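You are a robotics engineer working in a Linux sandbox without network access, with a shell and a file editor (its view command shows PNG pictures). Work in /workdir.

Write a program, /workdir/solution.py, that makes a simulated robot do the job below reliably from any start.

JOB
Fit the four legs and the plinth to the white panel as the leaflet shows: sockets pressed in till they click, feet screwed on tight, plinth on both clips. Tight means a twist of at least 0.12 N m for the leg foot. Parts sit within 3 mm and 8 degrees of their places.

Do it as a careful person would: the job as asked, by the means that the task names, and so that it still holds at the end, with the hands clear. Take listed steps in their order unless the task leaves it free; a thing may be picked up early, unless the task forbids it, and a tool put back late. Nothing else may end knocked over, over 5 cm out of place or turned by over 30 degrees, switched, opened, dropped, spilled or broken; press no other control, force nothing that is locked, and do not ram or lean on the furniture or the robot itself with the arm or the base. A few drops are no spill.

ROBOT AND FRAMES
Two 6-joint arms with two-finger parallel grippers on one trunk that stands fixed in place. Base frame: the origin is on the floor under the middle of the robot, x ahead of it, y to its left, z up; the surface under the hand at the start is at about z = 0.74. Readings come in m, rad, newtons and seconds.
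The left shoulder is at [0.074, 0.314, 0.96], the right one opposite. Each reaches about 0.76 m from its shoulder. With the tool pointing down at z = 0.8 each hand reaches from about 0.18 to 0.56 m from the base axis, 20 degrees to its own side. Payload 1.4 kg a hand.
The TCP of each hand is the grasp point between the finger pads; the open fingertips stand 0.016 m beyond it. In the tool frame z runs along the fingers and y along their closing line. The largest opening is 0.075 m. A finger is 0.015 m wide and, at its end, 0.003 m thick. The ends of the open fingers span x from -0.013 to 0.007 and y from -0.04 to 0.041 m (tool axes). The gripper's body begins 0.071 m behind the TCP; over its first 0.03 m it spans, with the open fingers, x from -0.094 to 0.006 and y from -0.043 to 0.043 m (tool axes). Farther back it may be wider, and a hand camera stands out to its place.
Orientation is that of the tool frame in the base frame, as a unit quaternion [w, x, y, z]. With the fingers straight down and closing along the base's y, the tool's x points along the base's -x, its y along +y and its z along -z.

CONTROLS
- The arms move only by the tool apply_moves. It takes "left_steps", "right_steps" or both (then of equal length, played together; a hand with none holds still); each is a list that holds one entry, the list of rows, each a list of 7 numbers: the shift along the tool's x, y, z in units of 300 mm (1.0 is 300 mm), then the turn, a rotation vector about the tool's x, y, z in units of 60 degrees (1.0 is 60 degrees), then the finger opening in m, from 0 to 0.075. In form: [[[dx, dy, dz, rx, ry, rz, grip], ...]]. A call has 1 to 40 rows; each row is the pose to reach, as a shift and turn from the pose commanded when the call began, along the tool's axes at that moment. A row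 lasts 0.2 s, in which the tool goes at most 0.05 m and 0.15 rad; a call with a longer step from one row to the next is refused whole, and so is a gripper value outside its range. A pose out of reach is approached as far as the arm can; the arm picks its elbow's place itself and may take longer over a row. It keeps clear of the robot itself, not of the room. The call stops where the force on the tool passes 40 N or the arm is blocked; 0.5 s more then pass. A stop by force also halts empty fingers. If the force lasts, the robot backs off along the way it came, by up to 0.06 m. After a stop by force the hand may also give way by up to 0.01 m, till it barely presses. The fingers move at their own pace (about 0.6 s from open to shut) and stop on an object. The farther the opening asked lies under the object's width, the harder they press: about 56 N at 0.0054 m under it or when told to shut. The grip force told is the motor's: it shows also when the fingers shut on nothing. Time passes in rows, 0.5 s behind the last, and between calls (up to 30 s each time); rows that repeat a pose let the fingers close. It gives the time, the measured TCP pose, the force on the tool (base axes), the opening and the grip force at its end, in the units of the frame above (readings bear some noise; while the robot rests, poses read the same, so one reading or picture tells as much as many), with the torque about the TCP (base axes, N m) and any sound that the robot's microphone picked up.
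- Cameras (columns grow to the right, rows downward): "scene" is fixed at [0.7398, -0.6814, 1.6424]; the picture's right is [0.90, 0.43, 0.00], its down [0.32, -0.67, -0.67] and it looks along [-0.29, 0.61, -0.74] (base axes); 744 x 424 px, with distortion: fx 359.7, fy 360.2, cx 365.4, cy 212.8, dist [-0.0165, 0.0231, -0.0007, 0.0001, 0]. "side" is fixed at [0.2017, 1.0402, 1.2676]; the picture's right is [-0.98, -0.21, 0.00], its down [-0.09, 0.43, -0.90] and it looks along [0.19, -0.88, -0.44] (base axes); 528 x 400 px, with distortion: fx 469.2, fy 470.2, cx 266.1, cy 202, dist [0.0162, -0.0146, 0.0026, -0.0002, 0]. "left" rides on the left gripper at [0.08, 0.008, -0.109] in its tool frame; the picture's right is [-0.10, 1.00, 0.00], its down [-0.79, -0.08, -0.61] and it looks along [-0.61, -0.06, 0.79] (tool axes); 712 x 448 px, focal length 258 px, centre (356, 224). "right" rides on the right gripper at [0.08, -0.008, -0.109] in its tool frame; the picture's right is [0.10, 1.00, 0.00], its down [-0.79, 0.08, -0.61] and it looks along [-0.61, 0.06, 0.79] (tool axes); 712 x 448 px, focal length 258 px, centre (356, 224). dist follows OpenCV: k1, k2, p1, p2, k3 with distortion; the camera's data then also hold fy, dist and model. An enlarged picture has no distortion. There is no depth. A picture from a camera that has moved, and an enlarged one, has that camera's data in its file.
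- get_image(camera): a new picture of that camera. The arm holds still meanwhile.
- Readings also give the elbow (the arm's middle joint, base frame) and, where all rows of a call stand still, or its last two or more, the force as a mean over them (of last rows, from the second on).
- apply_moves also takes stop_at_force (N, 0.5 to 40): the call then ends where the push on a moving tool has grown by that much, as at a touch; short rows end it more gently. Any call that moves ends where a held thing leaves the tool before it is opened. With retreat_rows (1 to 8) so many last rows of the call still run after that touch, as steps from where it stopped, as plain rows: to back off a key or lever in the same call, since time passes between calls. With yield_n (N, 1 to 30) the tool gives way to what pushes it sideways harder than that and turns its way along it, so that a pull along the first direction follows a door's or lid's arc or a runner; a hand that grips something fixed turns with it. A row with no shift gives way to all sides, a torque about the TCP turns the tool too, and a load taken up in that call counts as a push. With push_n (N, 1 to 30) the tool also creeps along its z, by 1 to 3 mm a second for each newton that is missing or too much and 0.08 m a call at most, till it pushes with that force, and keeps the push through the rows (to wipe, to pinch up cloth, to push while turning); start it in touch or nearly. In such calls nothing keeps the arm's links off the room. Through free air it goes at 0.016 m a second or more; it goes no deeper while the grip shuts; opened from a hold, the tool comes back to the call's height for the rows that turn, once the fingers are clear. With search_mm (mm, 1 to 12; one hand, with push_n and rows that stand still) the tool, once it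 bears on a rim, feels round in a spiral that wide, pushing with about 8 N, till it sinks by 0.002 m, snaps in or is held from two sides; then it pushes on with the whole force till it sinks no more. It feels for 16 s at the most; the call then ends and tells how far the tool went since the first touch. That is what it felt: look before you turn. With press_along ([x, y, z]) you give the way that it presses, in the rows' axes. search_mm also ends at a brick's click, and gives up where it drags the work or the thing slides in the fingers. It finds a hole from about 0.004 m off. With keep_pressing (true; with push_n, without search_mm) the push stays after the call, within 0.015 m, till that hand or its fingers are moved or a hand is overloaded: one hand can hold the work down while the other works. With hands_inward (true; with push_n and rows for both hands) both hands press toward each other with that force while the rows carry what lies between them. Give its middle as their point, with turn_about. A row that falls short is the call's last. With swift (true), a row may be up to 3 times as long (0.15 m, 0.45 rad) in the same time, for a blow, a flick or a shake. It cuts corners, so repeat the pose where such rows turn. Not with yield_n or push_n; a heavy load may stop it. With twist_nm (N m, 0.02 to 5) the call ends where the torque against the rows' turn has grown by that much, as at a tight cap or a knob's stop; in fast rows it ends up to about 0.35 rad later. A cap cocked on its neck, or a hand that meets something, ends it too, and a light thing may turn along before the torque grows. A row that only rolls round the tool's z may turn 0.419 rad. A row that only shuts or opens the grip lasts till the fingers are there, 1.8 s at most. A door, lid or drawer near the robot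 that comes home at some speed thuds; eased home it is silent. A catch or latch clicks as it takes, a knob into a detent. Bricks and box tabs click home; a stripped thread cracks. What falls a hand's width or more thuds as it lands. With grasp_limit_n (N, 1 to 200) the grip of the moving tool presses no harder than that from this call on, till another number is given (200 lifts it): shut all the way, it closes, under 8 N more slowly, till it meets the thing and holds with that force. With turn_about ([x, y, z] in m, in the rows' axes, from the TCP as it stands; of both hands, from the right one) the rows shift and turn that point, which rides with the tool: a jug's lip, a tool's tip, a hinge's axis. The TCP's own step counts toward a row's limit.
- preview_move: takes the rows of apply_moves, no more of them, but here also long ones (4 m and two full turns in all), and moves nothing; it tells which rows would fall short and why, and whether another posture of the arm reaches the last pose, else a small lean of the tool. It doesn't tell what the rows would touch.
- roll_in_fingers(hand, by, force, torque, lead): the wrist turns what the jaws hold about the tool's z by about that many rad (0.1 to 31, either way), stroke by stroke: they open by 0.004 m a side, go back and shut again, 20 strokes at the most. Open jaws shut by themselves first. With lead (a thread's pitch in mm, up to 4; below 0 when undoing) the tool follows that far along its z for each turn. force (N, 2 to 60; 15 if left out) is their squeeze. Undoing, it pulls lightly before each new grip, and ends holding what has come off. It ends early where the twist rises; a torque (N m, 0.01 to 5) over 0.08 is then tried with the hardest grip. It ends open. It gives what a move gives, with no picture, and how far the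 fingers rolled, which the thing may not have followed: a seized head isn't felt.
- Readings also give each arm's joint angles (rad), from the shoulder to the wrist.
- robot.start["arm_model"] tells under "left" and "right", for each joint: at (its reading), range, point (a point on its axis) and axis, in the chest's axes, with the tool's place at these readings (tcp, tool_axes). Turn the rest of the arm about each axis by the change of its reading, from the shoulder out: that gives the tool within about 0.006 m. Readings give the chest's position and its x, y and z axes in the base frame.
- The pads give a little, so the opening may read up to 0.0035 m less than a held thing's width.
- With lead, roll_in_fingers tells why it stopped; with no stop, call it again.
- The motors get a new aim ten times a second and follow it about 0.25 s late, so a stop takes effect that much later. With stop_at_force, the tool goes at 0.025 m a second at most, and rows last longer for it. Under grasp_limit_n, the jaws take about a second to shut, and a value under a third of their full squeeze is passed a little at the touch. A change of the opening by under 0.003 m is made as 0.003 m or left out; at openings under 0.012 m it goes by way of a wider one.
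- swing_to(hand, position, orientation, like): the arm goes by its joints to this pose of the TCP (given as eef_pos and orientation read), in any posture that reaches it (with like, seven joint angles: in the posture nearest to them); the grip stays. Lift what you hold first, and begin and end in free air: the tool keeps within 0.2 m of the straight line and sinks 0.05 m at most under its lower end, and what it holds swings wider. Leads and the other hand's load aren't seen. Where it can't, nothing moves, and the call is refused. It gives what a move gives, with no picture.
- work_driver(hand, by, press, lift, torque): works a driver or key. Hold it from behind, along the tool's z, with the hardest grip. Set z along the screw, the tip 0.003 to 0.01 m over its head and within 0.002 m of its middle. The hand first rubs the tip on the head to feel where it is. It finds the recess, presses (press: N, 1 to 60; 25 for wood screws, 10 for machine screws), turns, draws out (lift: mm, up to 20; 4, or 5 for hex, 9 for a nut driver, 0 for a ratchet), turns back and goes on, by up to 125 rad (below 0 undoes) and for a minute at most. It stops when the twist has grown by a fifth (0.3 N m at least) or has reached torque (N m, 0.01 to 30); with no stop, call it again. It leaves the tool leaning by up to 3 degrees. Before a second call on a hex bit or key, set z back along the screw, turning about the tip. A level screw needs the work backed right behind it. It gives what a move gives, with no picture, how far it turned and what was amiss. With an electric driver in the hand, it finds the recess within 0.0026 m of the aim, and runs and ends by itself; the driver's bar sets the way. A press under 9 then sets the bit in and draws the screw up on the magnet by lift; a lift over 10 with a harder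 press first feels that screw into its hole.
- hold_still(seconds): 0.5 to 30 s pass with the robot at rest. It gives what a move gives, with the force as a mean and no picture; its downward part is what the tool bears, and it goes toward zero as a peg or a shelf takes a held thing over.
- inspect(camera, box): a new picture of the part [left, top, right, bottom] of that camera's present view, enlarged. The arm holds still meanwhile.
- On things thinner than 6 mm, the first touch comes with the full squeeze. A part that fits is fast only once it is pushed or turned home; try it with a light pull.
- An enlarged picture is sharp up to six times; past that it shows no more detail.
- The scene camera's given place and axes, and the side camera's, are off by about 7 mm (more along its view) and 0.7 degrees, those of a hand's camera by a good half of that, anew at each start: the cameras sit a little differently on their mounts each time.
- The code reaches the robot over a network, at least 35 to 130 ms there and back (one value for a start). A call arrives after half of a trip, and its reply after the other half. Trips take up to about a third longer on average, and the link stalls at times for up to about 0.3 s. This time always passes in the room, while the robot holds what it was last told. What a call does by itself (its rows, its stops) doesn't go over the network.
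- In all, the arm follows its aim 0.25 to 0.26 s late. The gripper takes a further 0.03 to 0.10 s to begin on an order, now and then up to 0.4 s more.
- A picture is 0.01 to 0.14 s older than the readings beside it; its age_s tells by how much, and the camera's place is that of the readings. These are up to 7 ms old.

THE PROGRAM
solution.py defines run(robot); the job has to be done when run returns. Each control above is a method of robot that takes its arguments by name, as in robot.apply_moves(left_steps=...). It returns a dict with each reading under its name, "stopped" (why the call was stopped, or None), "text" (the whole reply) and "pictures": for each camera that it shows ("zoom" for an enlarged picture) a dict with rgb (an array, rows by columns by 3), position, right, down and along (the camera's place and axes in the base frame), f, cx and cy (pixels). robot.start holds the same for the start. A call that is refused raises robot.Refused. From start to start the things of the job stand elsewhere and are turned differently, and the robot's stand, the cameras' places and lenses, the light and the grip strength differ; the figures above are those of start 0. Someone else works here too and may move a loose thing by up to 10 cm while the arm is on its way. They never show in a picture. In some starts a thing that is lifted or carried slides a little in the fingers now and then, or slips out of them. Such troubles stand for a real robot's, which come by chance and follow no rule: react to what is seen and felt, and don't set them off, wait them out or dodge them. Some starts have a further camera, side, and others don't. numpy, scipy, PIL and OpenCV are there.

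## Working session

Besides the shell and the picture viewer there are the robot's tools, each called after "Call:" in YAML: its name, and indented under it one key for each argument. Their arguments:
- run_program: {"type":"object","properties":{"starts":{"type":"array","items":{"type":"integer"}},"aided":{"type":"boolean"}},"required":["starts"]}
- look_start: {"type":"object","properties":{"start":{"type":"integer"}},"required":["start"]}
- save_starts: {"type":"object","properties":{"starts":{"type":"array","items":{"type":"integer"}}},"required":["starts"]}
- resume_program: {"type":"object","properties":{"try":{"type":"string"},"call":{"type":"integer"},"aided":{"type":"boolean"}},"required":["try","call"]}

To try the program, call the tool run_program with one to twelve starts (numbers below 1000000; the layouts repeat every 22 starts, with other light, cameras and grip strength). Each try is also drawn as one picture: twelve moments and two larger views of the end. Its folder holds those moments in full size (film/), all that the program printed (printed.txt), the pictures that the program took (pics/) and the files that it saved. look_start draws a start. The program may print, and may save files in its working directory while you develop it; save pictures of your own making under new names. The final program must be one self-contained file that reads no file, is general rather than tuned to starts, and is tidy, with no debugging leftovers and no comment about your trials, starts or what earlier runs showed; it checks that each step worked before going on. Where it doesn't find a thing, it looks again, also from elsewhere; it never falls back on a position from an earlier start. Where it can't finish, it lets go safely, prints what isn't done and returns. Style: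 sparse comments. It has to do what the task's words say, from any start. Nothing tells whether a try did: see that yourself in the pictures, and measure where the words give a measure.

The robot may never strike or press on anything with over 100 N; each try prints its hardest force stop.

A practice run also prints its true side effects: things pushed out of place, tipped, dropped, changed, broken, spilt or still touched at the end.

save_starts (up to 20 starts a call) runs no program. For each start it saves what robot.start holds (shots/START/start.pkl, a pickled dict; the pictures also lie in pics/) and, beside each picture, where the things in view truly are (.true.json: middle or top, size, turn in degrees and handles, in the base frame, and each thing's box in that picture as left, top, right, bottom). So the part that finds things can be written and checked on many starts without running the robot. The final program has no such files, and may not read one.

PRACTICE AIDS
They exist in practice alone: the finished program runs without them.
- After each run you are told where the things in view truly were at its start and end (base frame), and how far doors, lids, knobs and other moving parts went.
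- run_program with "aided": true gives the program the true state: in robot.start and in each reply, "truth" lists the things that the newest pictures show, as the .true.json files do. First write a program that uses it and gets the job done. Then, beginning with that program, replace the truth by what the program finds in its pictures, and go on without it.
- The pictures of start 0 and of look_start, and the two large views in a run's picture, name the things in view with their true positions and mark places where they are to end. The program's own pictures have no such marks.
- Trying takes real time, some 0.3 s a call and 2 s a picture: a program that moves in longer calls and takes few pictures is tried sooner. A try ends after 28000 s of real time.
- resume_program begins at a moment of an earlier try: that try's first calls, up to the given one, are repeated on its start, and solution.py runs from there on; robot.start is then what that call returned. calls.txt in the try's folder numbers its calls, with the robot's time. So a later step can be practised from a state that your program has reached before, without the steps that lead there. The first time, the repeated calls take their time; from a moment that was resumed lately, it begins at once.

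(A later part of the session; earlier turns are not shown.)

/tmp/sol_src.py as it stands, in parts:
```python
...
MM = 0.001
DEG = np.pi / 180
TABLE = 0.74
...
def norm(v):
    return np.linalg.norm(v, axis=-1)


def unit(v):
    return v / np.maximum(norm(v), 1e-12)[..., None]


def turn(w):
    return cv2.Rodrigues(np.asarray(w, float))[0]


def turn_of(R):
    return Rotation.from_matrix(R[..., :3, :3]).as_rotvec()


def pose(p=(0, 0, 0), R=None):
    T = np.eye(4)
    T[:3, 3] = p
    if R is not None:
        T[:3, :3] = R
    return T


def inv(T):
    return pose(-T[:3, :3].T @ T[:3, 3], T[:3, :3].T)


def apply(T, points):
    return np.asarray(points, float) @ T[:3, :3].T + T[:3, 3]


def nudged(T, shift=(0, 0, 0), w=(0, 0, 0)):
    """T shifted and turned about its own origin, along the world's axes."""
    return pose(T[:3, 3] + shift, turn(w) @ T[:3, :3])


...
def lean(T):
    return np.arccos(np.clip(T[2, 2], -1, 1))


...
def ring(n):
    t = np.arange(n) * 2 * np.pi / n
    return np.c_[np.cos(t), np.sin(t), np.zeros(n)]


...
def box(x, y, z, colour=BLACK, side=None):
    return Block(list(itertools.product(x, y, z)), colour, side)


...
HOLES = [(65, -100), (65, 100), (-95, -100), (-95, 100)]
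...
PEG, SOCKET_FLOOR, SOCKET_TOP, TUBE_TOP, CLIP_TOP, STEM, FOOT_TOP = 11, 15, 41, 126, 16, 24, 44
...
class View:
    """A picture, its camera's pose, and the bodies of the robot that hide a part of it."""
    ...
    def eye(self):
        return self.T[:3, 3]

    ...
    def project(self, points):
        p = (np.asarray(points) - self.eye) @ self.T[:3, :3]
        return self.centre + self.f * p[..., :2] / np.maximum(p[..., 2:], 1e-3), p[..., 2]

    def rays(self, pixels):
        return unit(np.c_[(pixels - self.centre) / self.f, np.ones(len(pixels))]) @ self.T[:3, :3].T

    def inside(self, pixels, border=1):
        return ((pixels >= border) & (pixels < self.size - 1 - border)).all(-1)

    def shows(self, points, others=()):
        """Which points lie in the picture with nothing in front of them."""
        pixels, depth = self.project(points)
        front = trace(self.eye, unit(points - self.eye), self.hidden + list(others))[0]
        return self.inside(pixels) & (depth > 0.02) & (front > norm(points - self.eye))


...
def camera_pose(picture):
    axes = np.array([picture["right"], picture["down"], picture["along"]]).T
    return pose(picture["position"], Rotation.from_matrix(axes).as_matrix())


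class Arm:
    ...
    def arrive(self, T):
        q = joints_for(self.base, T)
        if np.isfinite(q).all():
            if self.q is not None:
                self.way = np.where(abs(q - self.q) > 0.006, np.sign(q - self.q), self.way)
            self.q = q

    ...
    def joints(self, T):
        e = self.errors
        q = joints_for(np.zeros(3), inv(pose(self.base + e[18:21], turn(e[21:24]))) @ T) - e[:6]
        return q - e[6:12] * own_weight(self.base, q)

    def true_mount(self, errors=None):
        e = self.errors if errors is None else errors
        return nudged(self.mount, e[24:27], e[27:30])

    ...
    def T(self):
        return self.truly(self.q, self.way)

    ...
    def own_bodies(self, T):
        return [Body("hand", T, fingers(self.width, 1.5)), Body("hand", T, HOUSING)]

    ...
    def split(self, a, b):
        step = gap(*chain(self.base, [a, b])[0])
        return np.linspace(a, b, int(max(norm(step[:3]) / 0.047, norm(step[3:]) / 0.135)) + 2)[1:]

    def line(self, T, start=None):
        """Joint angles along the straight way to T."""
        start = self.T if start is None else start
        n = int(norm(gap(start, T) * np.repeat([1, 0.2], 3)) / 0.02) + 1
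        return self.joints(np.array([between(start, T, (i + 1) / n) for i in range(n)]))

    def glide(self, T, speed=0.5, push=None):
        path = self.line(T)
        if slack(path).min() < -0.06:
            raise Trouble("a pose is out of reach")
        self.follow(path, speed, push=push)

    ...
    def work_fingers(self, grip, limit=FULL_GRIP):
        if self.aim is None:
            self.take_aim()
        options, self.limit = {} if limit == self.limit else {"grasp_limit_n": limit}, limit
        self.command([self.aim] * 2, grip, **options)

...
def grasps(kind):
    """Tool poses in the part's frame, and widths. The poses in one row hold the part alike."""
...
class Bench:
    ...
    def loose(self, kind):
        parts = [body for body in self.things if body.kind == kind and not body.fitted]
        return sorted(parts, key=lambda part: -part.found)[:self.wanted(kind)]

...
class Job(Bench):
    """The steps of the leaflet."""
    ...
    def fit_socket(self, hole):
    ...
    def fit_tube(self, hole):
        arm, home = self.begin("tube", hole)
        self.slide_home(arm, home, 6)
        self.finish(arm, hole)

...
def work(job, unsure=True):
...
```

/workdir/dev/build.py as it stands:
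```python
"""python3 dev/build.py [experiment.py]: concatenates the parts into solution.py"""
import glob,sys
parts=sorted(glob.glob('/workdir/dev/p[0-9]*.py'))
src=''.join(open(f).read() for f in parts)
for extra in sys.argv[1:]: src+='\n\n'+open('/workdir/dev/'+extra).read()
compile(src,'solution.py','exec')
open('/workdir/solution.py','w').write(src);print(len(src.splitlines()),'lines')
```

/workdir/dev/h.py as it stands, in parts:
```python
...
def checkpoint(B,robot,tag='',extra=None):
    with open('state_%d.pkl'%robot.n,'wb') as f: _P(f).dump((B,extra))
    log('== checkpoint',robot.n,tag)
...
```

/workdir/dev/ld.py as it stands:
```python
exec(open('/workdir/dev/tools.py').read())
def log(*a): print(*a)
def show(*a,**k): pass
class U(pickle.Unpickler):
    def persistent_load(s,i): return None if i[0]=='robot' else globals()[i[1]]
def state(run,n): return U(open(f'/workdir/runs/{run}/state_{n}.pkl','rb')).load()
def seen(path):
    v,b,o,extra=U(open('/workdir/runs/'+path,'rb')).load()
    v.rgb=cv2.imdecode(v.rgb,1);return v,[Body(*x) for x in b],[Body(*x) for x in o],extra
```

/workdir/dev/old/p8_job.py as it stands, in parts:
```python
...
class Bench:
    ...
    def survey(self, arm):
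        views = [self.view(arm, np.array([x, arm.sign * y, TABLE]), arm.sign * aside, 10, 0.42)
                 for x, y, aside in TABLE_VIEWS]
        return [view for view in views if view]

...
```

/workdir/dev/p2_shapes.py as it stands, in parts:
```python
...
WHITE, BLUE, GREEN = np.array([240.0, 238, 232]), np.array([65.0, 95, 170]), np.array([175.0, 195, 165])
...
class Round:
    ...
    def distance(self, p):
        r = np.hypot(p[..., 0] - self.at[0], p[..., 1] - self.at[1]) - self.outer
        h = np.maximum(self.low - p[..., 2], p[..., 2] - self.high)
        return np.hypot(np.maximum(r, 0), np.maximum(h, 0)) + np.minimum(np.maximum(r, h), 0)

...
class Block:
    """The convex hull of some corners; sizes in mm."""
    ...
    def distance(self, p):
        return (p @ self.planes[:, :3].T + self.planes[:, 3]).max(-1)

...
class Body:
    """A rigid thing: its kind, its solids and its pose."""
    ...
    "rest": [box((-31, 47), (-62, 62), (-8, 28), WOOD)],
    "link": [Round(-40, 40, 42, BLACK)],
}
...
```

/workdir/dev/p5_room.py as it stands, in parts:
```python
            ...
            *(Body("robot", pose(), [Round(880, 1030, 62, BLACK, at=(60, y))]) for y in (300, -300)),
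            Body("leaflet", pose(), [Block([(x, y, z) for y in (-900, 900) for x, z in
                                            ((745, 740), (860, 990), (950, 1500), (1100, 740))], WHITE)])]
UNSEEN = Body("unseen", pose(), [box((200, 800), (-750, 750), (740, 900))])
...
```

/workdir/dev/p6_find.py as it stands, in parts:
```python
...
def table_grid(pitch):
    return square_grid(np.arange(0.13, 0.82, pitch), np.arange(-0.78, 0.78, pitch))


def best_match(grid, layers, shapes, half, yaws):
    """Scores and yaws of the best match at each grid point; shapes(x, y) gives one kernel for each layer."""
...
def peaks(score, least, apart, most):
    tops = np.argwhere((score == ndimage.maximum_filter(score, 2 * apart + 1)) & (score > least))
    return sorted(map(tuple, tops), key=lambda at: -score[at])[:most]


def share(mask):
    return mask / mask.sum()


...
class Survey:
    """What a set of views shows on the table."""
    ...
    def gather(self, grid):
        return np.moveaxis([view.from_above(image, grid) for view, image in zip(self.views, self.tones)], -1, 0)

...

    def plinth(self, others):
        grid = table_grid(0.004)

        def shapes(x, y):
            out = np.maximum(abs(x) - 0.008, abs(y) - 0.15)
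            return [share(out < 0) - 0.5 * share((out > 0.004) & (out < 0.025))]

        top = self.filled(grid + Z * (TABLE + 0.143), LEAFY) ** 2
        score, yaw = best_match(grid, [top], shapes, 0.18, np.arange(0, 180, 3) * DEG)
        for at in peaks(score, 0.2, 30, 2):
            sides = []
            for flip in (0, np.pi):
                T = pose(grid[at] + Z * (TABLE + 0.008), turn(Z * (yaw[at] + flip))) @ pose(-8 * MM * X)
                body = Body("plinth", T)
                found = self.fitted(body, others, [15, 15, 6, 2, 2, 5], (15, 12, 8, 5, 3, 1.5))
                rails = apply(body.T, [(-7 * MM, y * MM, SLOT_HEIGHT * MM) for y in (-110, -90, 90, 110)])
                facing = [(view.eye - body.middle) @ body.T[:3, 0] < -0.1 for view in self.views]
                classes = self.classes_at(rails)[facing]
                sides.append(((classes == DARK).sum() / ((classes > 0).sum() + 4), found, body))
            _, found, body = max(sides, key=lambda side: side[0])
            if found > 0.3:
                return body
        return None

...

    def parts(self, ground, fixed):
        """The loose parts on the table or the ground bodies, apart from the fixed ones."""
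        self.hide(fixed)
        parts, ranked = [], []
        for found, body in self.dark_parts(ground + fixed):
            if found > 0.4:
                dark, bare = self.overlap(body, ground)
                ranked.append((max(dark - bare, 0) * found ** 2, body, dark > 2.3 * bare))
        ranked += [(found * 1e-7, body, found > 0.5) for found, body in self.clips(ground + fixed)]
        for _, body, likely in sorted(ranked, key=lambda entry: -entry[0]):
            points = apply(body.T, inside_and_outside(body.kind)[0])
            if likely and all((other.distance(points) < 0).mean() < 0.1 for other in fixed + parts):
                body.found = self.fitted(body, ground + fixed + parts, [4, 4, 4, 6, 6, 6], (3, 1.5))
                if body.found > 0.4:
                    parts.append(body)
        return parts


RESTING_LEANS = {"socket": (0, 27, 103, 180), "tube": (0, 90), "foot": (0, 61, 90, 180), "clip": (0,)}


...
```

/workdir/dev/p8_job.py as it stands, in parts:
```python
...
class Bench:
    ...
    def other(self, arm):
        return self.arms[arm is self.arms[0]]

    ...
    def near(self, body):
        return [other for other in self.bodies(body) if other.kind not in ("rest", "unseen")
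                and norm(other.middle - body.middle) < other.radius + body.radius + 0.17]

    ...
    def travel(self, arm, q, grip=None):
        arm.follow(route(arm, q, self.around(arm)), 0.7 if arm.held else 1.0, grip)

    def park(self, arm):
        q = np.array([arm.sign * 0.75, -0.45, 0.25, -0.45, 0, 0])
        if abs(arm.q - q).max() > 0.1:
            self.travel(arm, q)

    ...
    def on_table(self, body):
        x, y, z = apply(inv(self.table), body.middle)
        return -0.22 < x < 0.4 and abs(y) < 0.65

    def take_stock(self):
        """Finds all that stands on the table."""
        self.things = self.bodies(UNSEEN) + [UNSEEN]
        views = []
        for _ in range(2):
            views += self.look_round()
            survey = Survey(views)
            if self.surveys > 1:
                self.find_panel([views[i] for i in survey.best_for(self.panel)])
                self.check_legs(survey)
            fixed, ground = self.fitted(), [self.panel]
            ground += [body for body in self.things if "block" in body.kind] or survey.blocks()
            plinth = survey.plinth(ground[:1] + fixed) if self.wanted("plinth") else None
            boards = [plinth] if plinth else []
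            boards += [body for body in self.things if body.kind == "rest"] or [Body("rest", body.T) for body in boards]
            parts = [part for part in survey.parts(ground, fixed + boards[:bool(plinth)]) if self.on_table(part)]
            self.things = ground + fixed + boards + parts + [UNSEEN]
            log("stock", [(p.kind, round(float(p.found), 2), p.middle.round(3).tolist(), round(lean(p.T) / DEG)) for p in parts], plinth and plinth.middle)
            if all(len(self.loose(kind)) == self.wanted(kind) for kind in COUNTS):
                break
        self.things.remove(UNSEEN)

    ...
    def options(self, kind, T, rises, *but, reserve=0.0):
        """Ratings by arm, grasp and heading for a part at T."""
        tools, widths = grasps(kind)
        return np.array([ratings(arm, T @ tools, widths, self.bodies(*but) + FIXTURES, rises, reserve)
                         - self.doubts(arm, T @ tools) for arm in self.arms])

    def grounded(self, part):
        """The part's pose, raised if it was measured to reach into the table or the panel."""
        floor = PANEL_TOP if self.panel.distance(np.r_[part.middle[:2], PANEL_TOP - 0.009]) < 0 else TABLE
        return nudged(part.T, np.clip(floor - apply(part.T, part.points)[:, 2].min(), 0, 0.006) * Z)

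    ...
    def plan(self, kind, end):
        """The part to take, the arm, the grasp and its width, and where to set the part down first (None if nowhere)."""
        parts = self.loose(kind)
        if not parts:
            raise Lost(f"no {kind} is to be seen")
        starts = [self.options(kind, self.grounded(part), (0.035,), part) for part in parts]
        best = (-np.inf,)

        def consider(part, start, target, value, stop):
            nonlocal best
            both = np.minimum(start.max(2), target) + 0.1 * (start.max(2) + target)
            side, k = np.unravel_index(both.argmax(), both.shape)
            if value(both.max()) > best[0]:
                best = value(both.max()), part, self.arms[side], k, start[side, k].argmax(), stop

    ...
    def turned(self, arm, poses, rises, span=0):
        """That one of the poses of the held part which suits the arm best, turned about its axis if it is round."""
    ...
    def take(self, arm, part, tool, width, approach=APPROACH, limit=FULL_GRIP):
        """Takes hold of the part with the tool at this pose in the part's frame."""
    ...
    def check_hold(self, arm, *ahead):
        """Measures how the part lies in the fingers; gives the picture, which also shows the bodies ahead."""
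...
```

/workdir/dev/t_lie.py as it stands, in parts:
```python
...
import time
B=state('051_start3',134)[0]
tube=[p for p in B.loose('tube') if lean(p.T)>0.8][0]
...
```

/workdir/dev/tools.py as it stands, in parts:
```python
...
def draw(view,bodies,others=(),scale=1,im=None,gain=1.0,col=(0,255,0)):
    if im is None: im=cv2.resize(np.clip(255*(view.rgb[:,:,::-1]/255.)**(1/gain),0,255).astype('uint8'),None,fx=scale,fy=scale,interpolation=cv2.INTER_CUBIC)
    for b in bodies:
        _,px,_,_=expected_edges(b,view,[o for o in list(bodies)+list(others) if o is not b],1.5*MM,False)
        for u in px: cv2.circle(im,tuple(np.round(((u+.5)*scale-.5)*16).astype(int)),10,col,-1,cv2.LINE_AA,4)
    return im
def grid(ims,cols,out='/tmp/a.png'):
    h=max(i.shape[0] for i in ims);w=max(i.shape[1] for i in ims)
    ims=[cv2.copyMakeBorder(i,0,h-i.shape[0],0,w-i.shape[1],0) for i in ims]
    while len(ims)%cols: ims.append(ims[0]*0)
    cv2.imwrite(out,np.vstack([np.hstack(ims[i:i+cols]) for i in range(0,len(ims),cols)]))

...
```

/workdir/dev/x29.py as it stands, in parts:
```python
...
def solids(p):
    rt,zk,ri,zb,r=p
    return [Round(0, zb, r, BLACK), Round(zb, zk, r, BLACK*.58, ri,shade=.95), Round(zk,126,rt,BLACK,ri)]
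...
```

View /tmp/a.png

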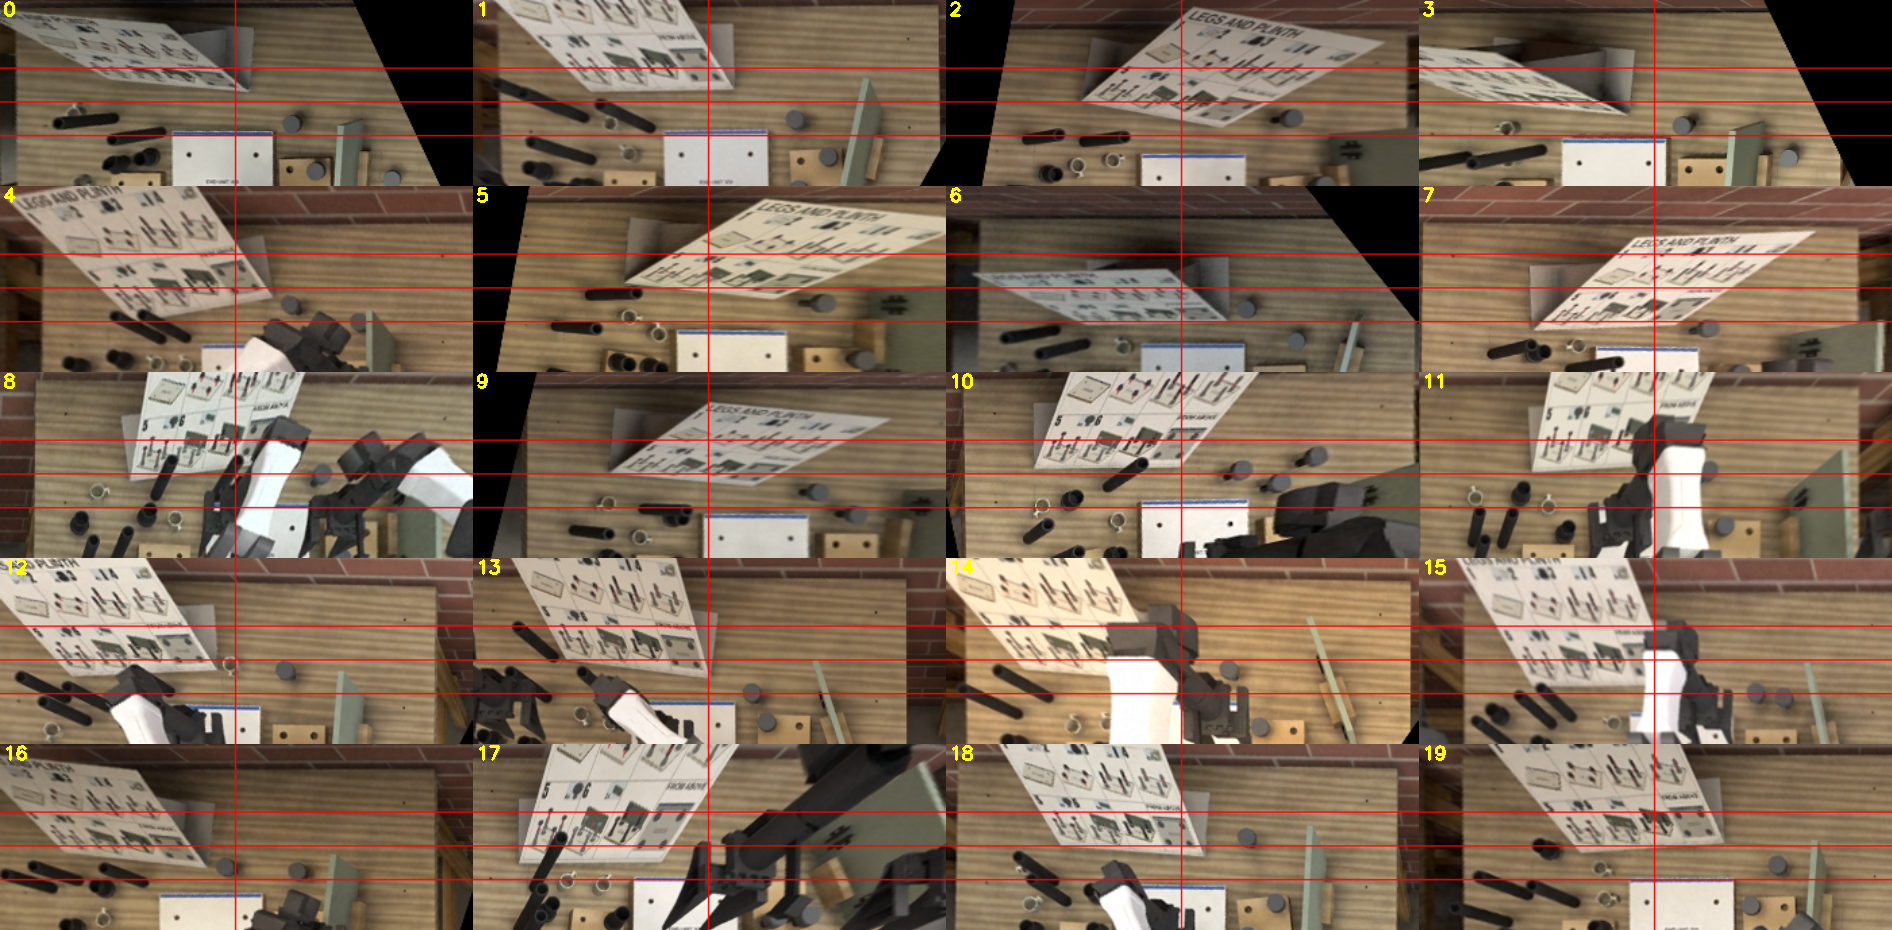

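```bash
cd /workdir/dev; cat >> ld.py <<'EOF'
def run_views(run,B,lo=0,hi=10**9):
    out=[]
    for f in sorted(glob.glob(f'/workdir/runs/{run}/pics/*.png'),key=lambda f:int(f.split('/')[-1].split('_')[0])):
        n=int(f.split('/')[-1].split('_')[0]);side=f[:-4].split('_')[-1]
        if side not in('left','right') or not lo<=n<=hi: continue
        j=json.load(open(f[:-4]+'.json'));j['rgb']=np.ascontiguousarray(cv2.imread(f)[:,:,::-1])
        arm=B.arms[side=='right'];arm.arrive(nudged(camera_pose(j),arm.skew)@inv(arm.mount));arm.width=0.075
        v=View(j,arm.T@arm.true_mount(),arm.own_bodies(arm.T));v.n=n;v.width=0.075;out.append(v)
    return out
def first_state(run):
    n=min(int(f.split('_')[-1][:-4]) for f in glob.glob(f'/workdir/runs/{run}/state_*.pkl'));return state(run,n)[0]
EOF
ls ../runs | tr '\n' ' ' | tail -c 1200; echo; ls ../runs/051_start3/pics | grep png | tr '\n' ' ' | head -c 1500; cat > /tmp/x3.py <<'EOF'
exec(open('ld.py').read())
B=first_state('051_start3');V=run_views('051_start3',B,1,85)
ims=[]
for v in V:
    px,d=v.project(np.array([0.72,0.2,0.86]))
    if v.inside(px,40) and len(ims)<6:
        im=v.rgb[:,:,::-1].copy();cv2.putText(im,str(v.n),(3,25),0,0.8,(0,255,255),2);ims.append(im)
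grid(ims,3)
EOF
python3 /tmp/x3.py
```

```text
002_start0 003_start1 004_start1 005_start1 006_start8 007_start2 008_start2 008_start3 008_start9 009_start2 010_start2 011_start2 012_start2 013_start0 013_start8 014_start0 015_start0 016_start0 017_start0 017_start10 017_start13 017_start14 017_start17 017_start19 017_start3 017_start8 018_start0 018_start10 018_start13 018_start19 018_start3 018_start8 019_start3 019_start8 020_start3 020_start8 021_start3 022_start3 023_start8 024_start3 024_start6 025_start3 025_start6 026_start3 027_start3 028_start3 029_start3 030_start3 031_start3 032_start3 033_start3 034_start3 035_start3 036_start3 037_start3 038_start3 039_start3 040_start3 041_start3 042_start3 043_start3 044_start3 045_start11 045_start2 045_start5 045_start8 046_start3 047_start3 048_start3 049_start3 050_start3 051_start3 
000_left.png 000_right.png 000_scene.png 000_side.png 001_left.png 002_right.png 008_left.png 011_left.png 013_left.png 016_left.png 018_left.png 020_left.png 023_left.png 025_left.png 027_left.png 030_left.png 032_left.png 035_left.png 037_left.png 040_left.png 042_left.png 045_left.png 047_left.png 052_right.png 054_right.png 057_right.png 059_right.png 061_right.png 064_right.png 066_right.png 068_right.png 071_right.png 074_right.png 076_right.png 079_right.png 081_right.png 084_right.png 086_right.png 089_right.png 091_right.png 095_zoom.png 101_zoom.png 111_scene.png 114_left.png 117_left.png 119_left.png 121_left.png 123_left.png 126_left.png 128_left.png 130_left.png 132_left.png 135_left.png 138_right.png 141_right.png 143_right.png 145_right.png 147_right.png 150_right.png 152_right.png 154_right.png 156_right.png 159_right.png 163_zoom.png 168_zoom.png 171_zoom.png 172_left.png 174_left.png 191_zoom.png 
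```

View /tmp/a.png

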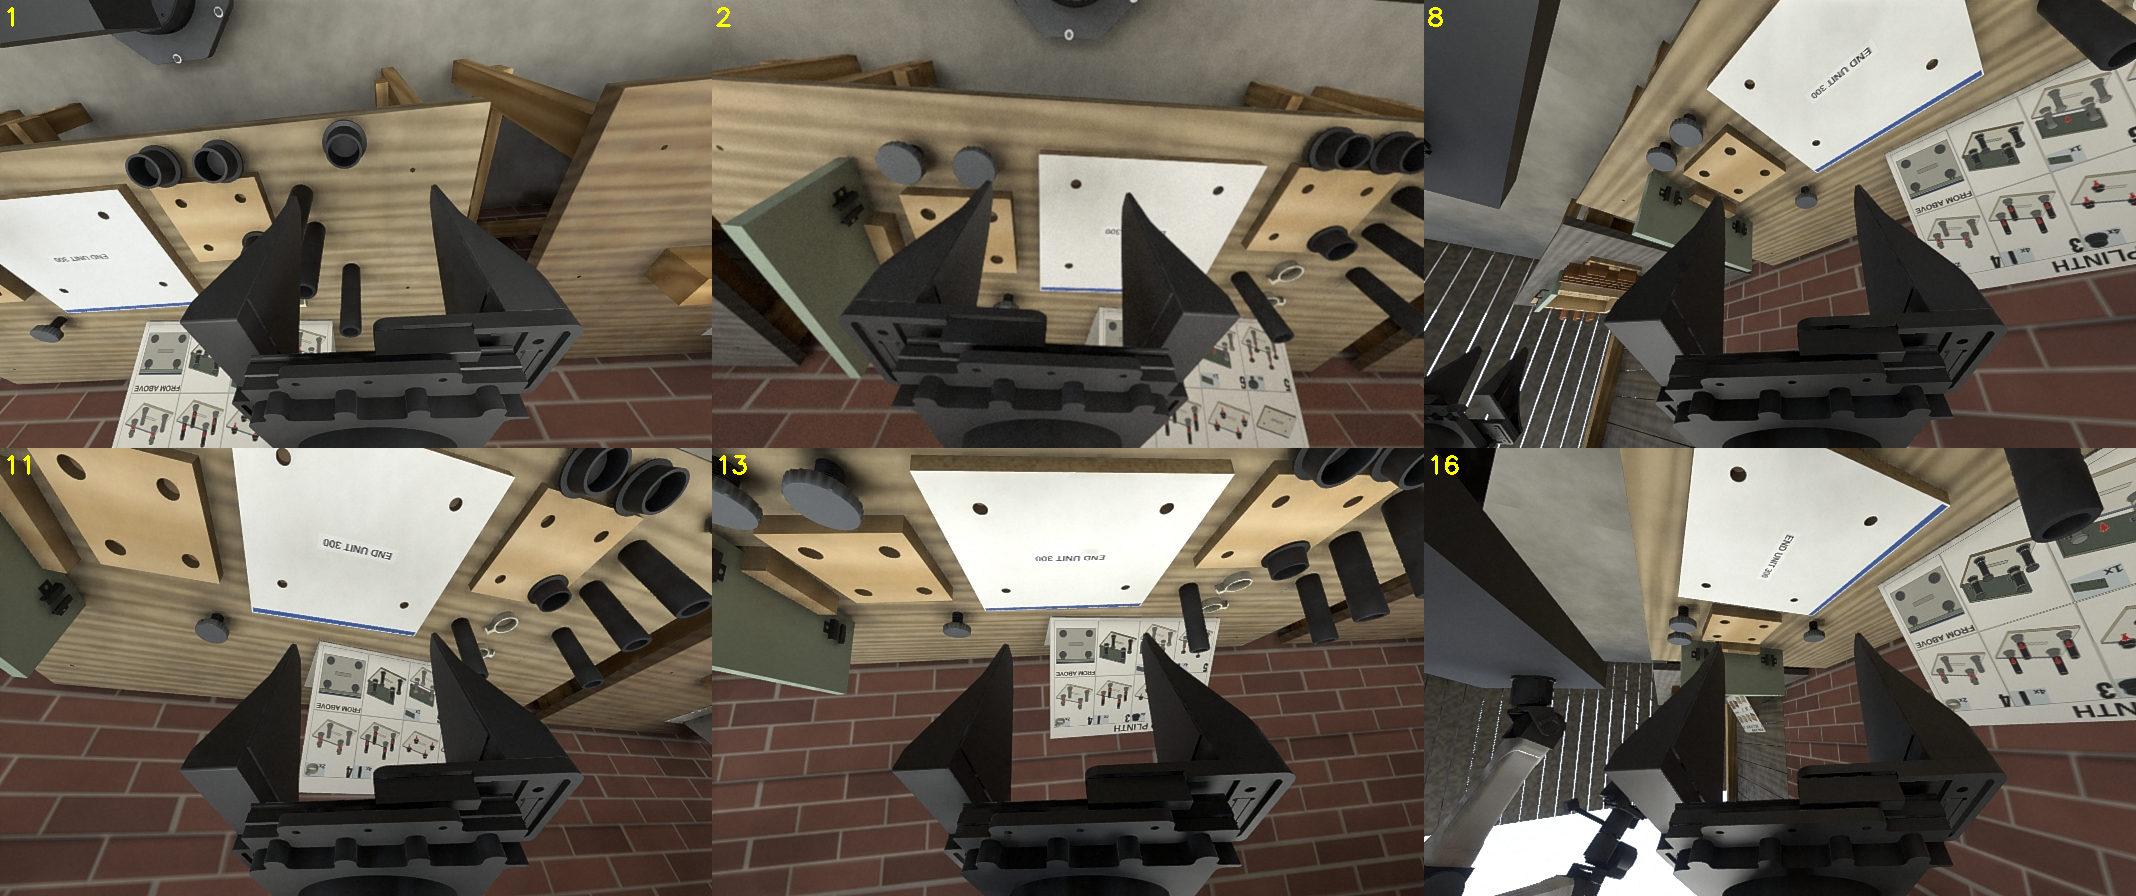

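```bash
cd /workdir/dev; cat > /tmp/x3.py <<'EOF'
exec(open('ld.py').read())
B=first_state('051_start3');V={v.n:v for v in run_views('051_start3',B,1,20)}
def tri(obs):
    A=0;b=0
    for n,u in obs:
        d=V[n].rays(np.array([u],float))[0];P=np.eye(3)-np.outer(d,d);A=A+P;b=b+P@V[n].eye
    return np.linalg.solve(A,b)
a=tri([(8,(462,152)),(16,(454,136)),(13,(341,169)),(11,(319,194))]);b=tri([(8,(538,293)),(16,(536,278)),(13,(339,291)),(11,(302,346))])
d=V[13].rays(np.array([[508.,169]]))[0];c=V[13].eye+d*(a[2]-V[13].eye[2])/d[2]
print(a,b,c,norm(b-a),norm(c-a),np.arccos(unit(b-a)[2])/DEG)
EOF
python3 /tmp/x3.py; ls ../runs/017_start10 ../runs/018_start13 | head -20
```

```text
[0.6629 0.0783 0.7438] [0.8271 0.0751 1.0057] [0.6976 0.4915 0.7438] 0.3091205386577738 0.4147220530160514 32.096648872622794
../runs/017_start10:
calls.txt
film
film.png
log.txt
pics
printed.txt
solution.py
survey.pkl

../runs/018_start13:
calls.txt
film
film.png
log.txt
pics
printed.txt
solution.py
survey.pkl
```

```bash
cd /workdir/dev; python3 - <<'EOF'
s=open('p2_shapes.py').read()
s=s.replace("""    "link": [""","""    "leaflet": [Block([(x, y, z) for y in (-215, 215) for x, z in ((0, 0), (164, 265), (200, 0))], WHITE, WHITE * 0.7)],
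    "link": [""")
open('p2_shapes.py','w').write(s)
s=open('p6_find.py').read()
s=s.replace("""    def plinth(self, others):""","""    def leaflet(self, panel):
        grid = table_grid(0.004) + Z * TABLE
        _, grey, classes = self.gather(grid)
        paper = ((grey > 140) & (classes > 0)).sum(0) / np.maximum((classes > 0).sum(0), 1)
        paper[panel.distance(grid + 0.009 * Z) < 0.015] = 0

        def shapes(x, y):
            out = np.maximum(-x, abs(y) - 0.21)
            return [share((out < 0) & (x < 0.05)) - share((out > 0) & (out < 0.02) & (x < 0.03))]

        score, yaw = best_match(grid, [paper * (grid[..., 0] > panel.T[0, 3])], shapes, 0.25, np.arange(-20, 21, 2) * DEG)
        log("leaflet", score.max())
        return [Body("leaflet", pose(grid[at], turn(Z * yaw[at]))) for at in peaks(score, 0.35, 50, 1)]

    def plinth(self, others):""")
open('p6_find.py','w').write(s)
EOF
cat > /tmp/x4.py <<'EOF'
exec(open('ld.py').read())
ims=[]
for run in ['051_start3','045_start2','045_start5','045_start8','045_start11','025_start6']:
    B=first_state(run);V=run_views(run,B,3,93)
    S=Survey(V);L=S.leaflet(B.panel)
    pts=np.vstack([apply(h.T,h.points) for v in V for h in v.hidden]);low=pts[pts[:,2]<1.03]
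    print(run,len(V),B.panel.T[:2,3],[(l.T[:2,3],turn_of(l.T)[2]/DEG,l.distance(pts).min()) for l in L],low[:,0].max())
    v=V[2];im=draw(v,[],[],1)
    for l in L:
        for a,b in l.solids[0].lines: cv2.line(im,*[tuple(v.project(apply(l.T,p))[0].astype(int)) for p in (a,b)],(0,255,0),1)
    ims.append(im)
grid(ims,3)
EOF
python3 /tmp/x4.py
```

```text
leaflet 0.83567286
051_start3 34 [0.4609 0.1014] [(array([0.682, 0.284]), np.float64(-6.000000000000001), np.float64(0.23046955764884133))] 0.5306323219231274
leaflet 0.8672568
045_start2 34 [ 0.4045 -0.0022] [(array([0.654, 0.104]), np.float64(-9.999999999999998), np.float64(0.2053060450548056))] 0.5216469845830378
leaflet 0.9069608
045_start5 34 [0.4669 0.001 ] [(array([0.718, 0.076]), np.float64(-6.000000000000001), np.float64(0.28925412420800034))] 0.5133600926891574
leaflet 0.8206762
045_start8 34 [ 0.4498 -0.0485] [(array([0.686, 0.116]), np.float64(7.999999999999998), np.float64(0.2644682526795611))] 0.514143604740902
leaflet 0.91144365
045_start11 34 [0.4502 0.0425] [(array([0.706, 0.152]), np.float64(2.0), np.float64(0.3157957127282))] 0.5035300173259586
leaflet 0.8747105
025_start6 34 [ 0.3963 -0.0549] [(array([0.59 , 0.056]), np.float64(0.0), np.float64(0.20797566446320903))] 0.5048525137386403
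```

View /tmp/a.png

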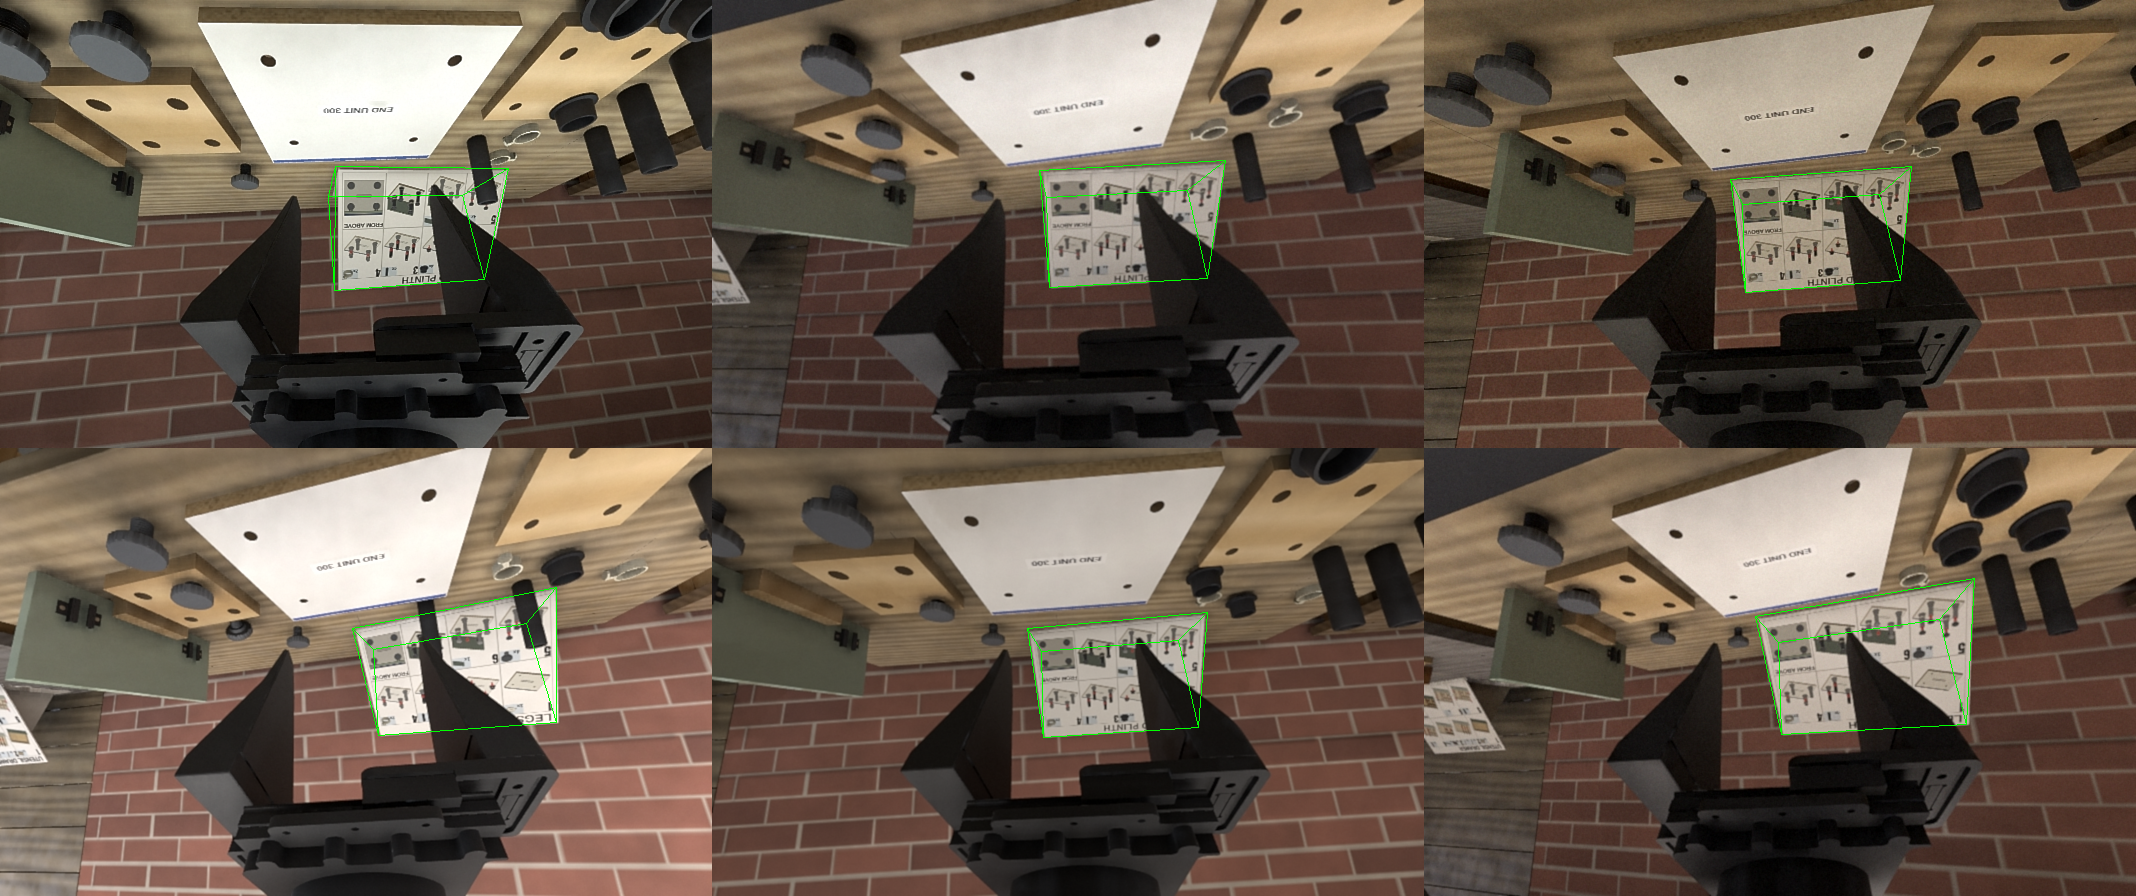

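```bash
cd /workdir/dev; cat > /tmp/x5.py <<'EOF'
exec(open('ld.py').read())
B=state('051_start3',134)[0];V=run_views('051_start3',B,112,160)
t=[p for p in B.loose('tube') if lean(p.T)>0.8][0]
for v in V:
    for end,sign in ((0,-1),(0.126,1)):
        c=apply(t.T,end*Z);cos=unit(v.eye-c)@t.T[:3,2]*sign
        pts=apply(t.T,np.vstack([ring(8)*0.005,ring(8)*0.0025])+end*Z)
        side=apply(t.T,np.outer(np.linspace(0.04,0.086,16),Z))
        if cos>0.2 and v.shows(pts).all():
            g=lambda p:v.rgb[tuple(np.clip(np.int32(v.project(p)[0]+0.5),0,v.size-1).T[::-1])].mean(1)
            print(v.n,end,'cos %.2f'%cos,'d %.2f'%norm(v.eye-c),np.percentile(g(pts),[10,50,90]).round(),np.percentile(g(side),[10,50,90]).round())
EOF
python3 /tmp/x5.py
```

```text
114 0.126 cos 0.47 d 0.50 [21. 25. 30.] [70. 74. 77.]
119 0.126 cos 0.22 d 0.45 [24. 30. 38.] [63. 68. 72.]
123 0.126 cos 0.58 d 0.51 [14. 18. 18.] [56. 63. 68.]
126 0.126 cos 0.33 d 0.69 [31. 33. 34.] [78. 79. 84.]
128 0.126 cos 0.40 d 0.45 [28. 30. 32.] [44. 44. 79.]
130 0.126 cos 0.52 d 0.73 [23. 24. 28.] [58. 62. 66.]
132 0.126 cos 0.68 d 0.66 [22. 23. 25.] [61. 65. 70.]
141 0 cos 0.38 d 0.41 [14. 29. 36.] [59. 62. 64.]
143 0 cos 0.35 d 0.48 [20. 30. 49.] [60. 62. 66.]
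147 0 cos 0.65 d 0.57 [ 2.  6. 17.] [57. 61. 63.]
150 0 cos 0.42 d 0.67 [ 7. 14. 18.] [66. 70. 72.]
154 0 cos 0.53 d 0.77 [ 1.  4. 13.] [33. 49. 57.]
156 0 cos 0.70 d 0.73 [ 1.  5. 15.] [55. 62. 66.]
```

```bash
cd /workdir/dev; python3 - <<'EOF'
s=open('p6_find.py').read()
s=s.replace("""    def parts(self, ground, fixed):""","""    def bore_shows(self, T, others):
        \"\"\"How much the views speak for a dark bore at the top end of a tube at T.\"\"\"
        mouth = apply(T, ring(12) * 0.004 + TUBE_TOP * MM * Z)
        flank, votes = apply(T, np.outer(np.linspace(0.04, 0.086, 12), Z)), 0.0
        for view in self.views:
            facing = unit(view.eye - mouth[0]) @ T[:3, 2] - 0.3
            if facing > 0 and view.shows(np.vstack([mouth, flank]), others).all():
                dark, lit = (view.rgb[tuple(np.int32(view.project(points)[0] + 0.5).T[::-1])].mean(1) + 3
                             for points in (mouth, flank))
                votes += facing ** 2 * np.log(0.22 * np.median(lit) / np.percentile(dark, 20))
        return votes

    def parts(self, ground, fixed):""")
s=s.replace("""                    parts.append(body)
        return parts
""","""                    parts.append(body)
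        for tube in (part for part in parts if part.kind == "tube" and lean(part.T) > 0.8):
            others = [body for body in ground + fixed + parts if body is not tube]
            tube.T = max(tube.T, tube.T @ pose(TUBE_TOP * MM * Z, turn(X * np.pi)), key=lambda T: self.bore_shows(T, others))
        return parts
""")
open('p6_find.py','w').write(s)
s=open('p8_job.py').read()
s=s.replace("""            self.things = ground + fixed + boards + parts + [UNSEEN]
""","""            self.things = ground + fixed + boards + parts + survey.leaflet(self.panel) + [UNSEEN]
""")
s=s.replace("""if other.kind not in ("rest", "unseen")""","""if other.kind not in ("rest", "leaflet", "unseen")""")
s=s.replace("""        starts = [self.options(kind, self.grounded(part), (0.035,), part) for part in parts]
""","""        for leeway in (0, 0.005):
            starts = [self.options(kind, nudged(self.grounded(part), leeway * Z), (0.035,), part) for part in parts]
            if np.isfinite(np.max(starts)):
                break
""")
open('p8_job.py','w').write(s)
s=open('p5_room.py').read()
s=s.replace('Body("leaflet", pose(), [Block([(x, y, z) for y in (-900, 900) for x, z in\n                                            ((745, 740), (860, 990), (950, 1500), (1100, 740))], WHITE)])]','Body("wall", pose(), [box((850, 1000), (-900, 900), (700, 1500))])]')
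open('p5_room.py','w').write(s)
EOF
grep -n wall p5_room.py
cat > /tmp/x5.py <<'EOF'
exec(open('ld.py').read())
B=state('051_start3',134)[0];V=run_views('051_start3',B,112,160)
S=Survey(V);L=S.leaflet(B.panel)
ground=[B.panel]+[b for b in B.things if 'block' in b.kind]
P=S.parts(ground,[b for b in B.things if b.kind=='plinth'])
for t in P:
    if t.kind=='tube': print(t.T[:3,3],t.T[:3,2],S.bore_shows(t.T,[]),S.bore_shows(t.T@pose(TUBE_TOP*MM*Z,turn(X*np.pi)),[]))
EOF
python3 /tmp/x5.py; python3 t_lie.py | tail -24 | grep NONE
```

```text
7:            Body("wall", pose(), [box((850, 1000), (-900, 900), (700, 1500))])]
leaflet 0.83556855
[0.5413 0.5565 0.7389] [-0.0127 -0.0094  0.9999] -0.403357122694776 0.0
[0.635  0.1052 0.7536] [ 0.0635 -0.9975  0.0323] 0.2813115268913696 -0.1277383516410549
[0.4366 0.5078 0.7399] [-0.0004 -0.0062  1.    ] -0.42615856870272656 0.0
[0.3677 0.5003 0.7407] [ 0.0016 -0.0038  1.    ] -0.3668664554567068 0.0
[0.4213 0.7635 0.7549] [ 0.9999 -0.0082  0.0057] 0.0 -0.039142044586510064
[0.65 0.57 0.76] [ 0.7 -0.7] -inf NONE 7s
[0.63 0.01 0.76] [ 0.3 -0.9] -inf NONE 7s
[0.45 0.54 0.76] [-1.  -0.3] -inf NONE 7s
[ 0.63 -0.17  0.76] [-0.8  0.5] -inf NONE 7s
```

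```bash
cd /workdir/dev; python3 - <<'EOF'
import json,glob
m=[]
for s in range(20):
    T={}
    for f in glob.glob('/workdir/shots/%d/pics/*.true.json'%s):
        j=json.load(open(f));j=j if isinstance(j,list) else j.get('things',j)
        for t in j: T[(t['name'],tuple(t.get('centre',t.get('middle'))))]=t
    p=[c for n,c in T if 'floor' in n][0]
    d=[(c[0]-p[0],c[1]-p[1]) for n,c in T if 'leg' in n or 'clip' in n]
    m.append((round(min(a for a,b in d),2),round(max(a for a,b in d),2),round(min(b for a,b in d),2),round(max(b for a,b in d),2)))
print(m)
EOF
sed -i 's/return -0.22 < x < 0.4 and abs(y) < 0.65/return -0.22 < x < 0.4 and abs(y) < 0.635/' p8_job.py
cat > e12.py <<'EOF'
import os
def run2(robot):
    if not os.getcwd().endswith('start3'): return work(Job(robot))
    B=Job(robot);B.take_stock();checkpoint(B,robot,'first')
    for hole,heads in ((HOLES[1],(0,15,-15)),(HOLES[3],(90,105,75))):
        tube=min(B.loose('tube'),key=lambda p:norm(p.middle-[0.45,0.35,0.8]))
        arm=B.arms[0];B.park(B.other(arm))
        start=B.options('tube',B.grounded(tube),(0.035,),tube)[0]
        k,h=np.unravel_index(start.argmax(),start.shape)
        B.take(arm,tube,grasps('tube')[0][k,h],0.034)
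        arm.glide(nudged(arm.T,0.035*Z),0.2);B.check_hold(arm)
        base=apply(B.panel.T,[-0.06,0.02,0.010] if heads[0]==0 else [-0.02,-0.02,0.01])
        poses=[pose(base,turn(Z*a*DEG)@turn(Y*22*DEG)) for a in heads]
        T=B.turned(arm,poses,(0.035,))
        B.travel(arm,arm.joints(nudged(T,0.035*Z)@inv(arm.hold)));arm.glide(T@inv(arm.hold),0.2)
        arm.held=None;arm.work_fingers(0.075);robot.hold_still(seconds=2);B.things.remove(tube)
        arm.glide(nudged(arm.T,0.08*Z),0.3);B.park(arm)
        B.take_stock();checkpoint(B,robot,'stock')
        B.fit_socket(hole)
        loose=B.loose
        t=[p for p in B.loose('tube') if lean(p.T)>0.8];log([(p.T[:3,3],p.T[:3,2]) for p in t])
        B.loose=lambda kind: t if kind=='tube' and t else loose(kind)
        B.fit_tube(hole)
        del B.loose
        checkpoint(B,robot,'tube')
EOF
python3 build.py h.py e12.py
```

```text
2454 lines
Traceback (most recent call last):
  File "<stdin>", line 8, in <module>
IndexError: list index out of range
```

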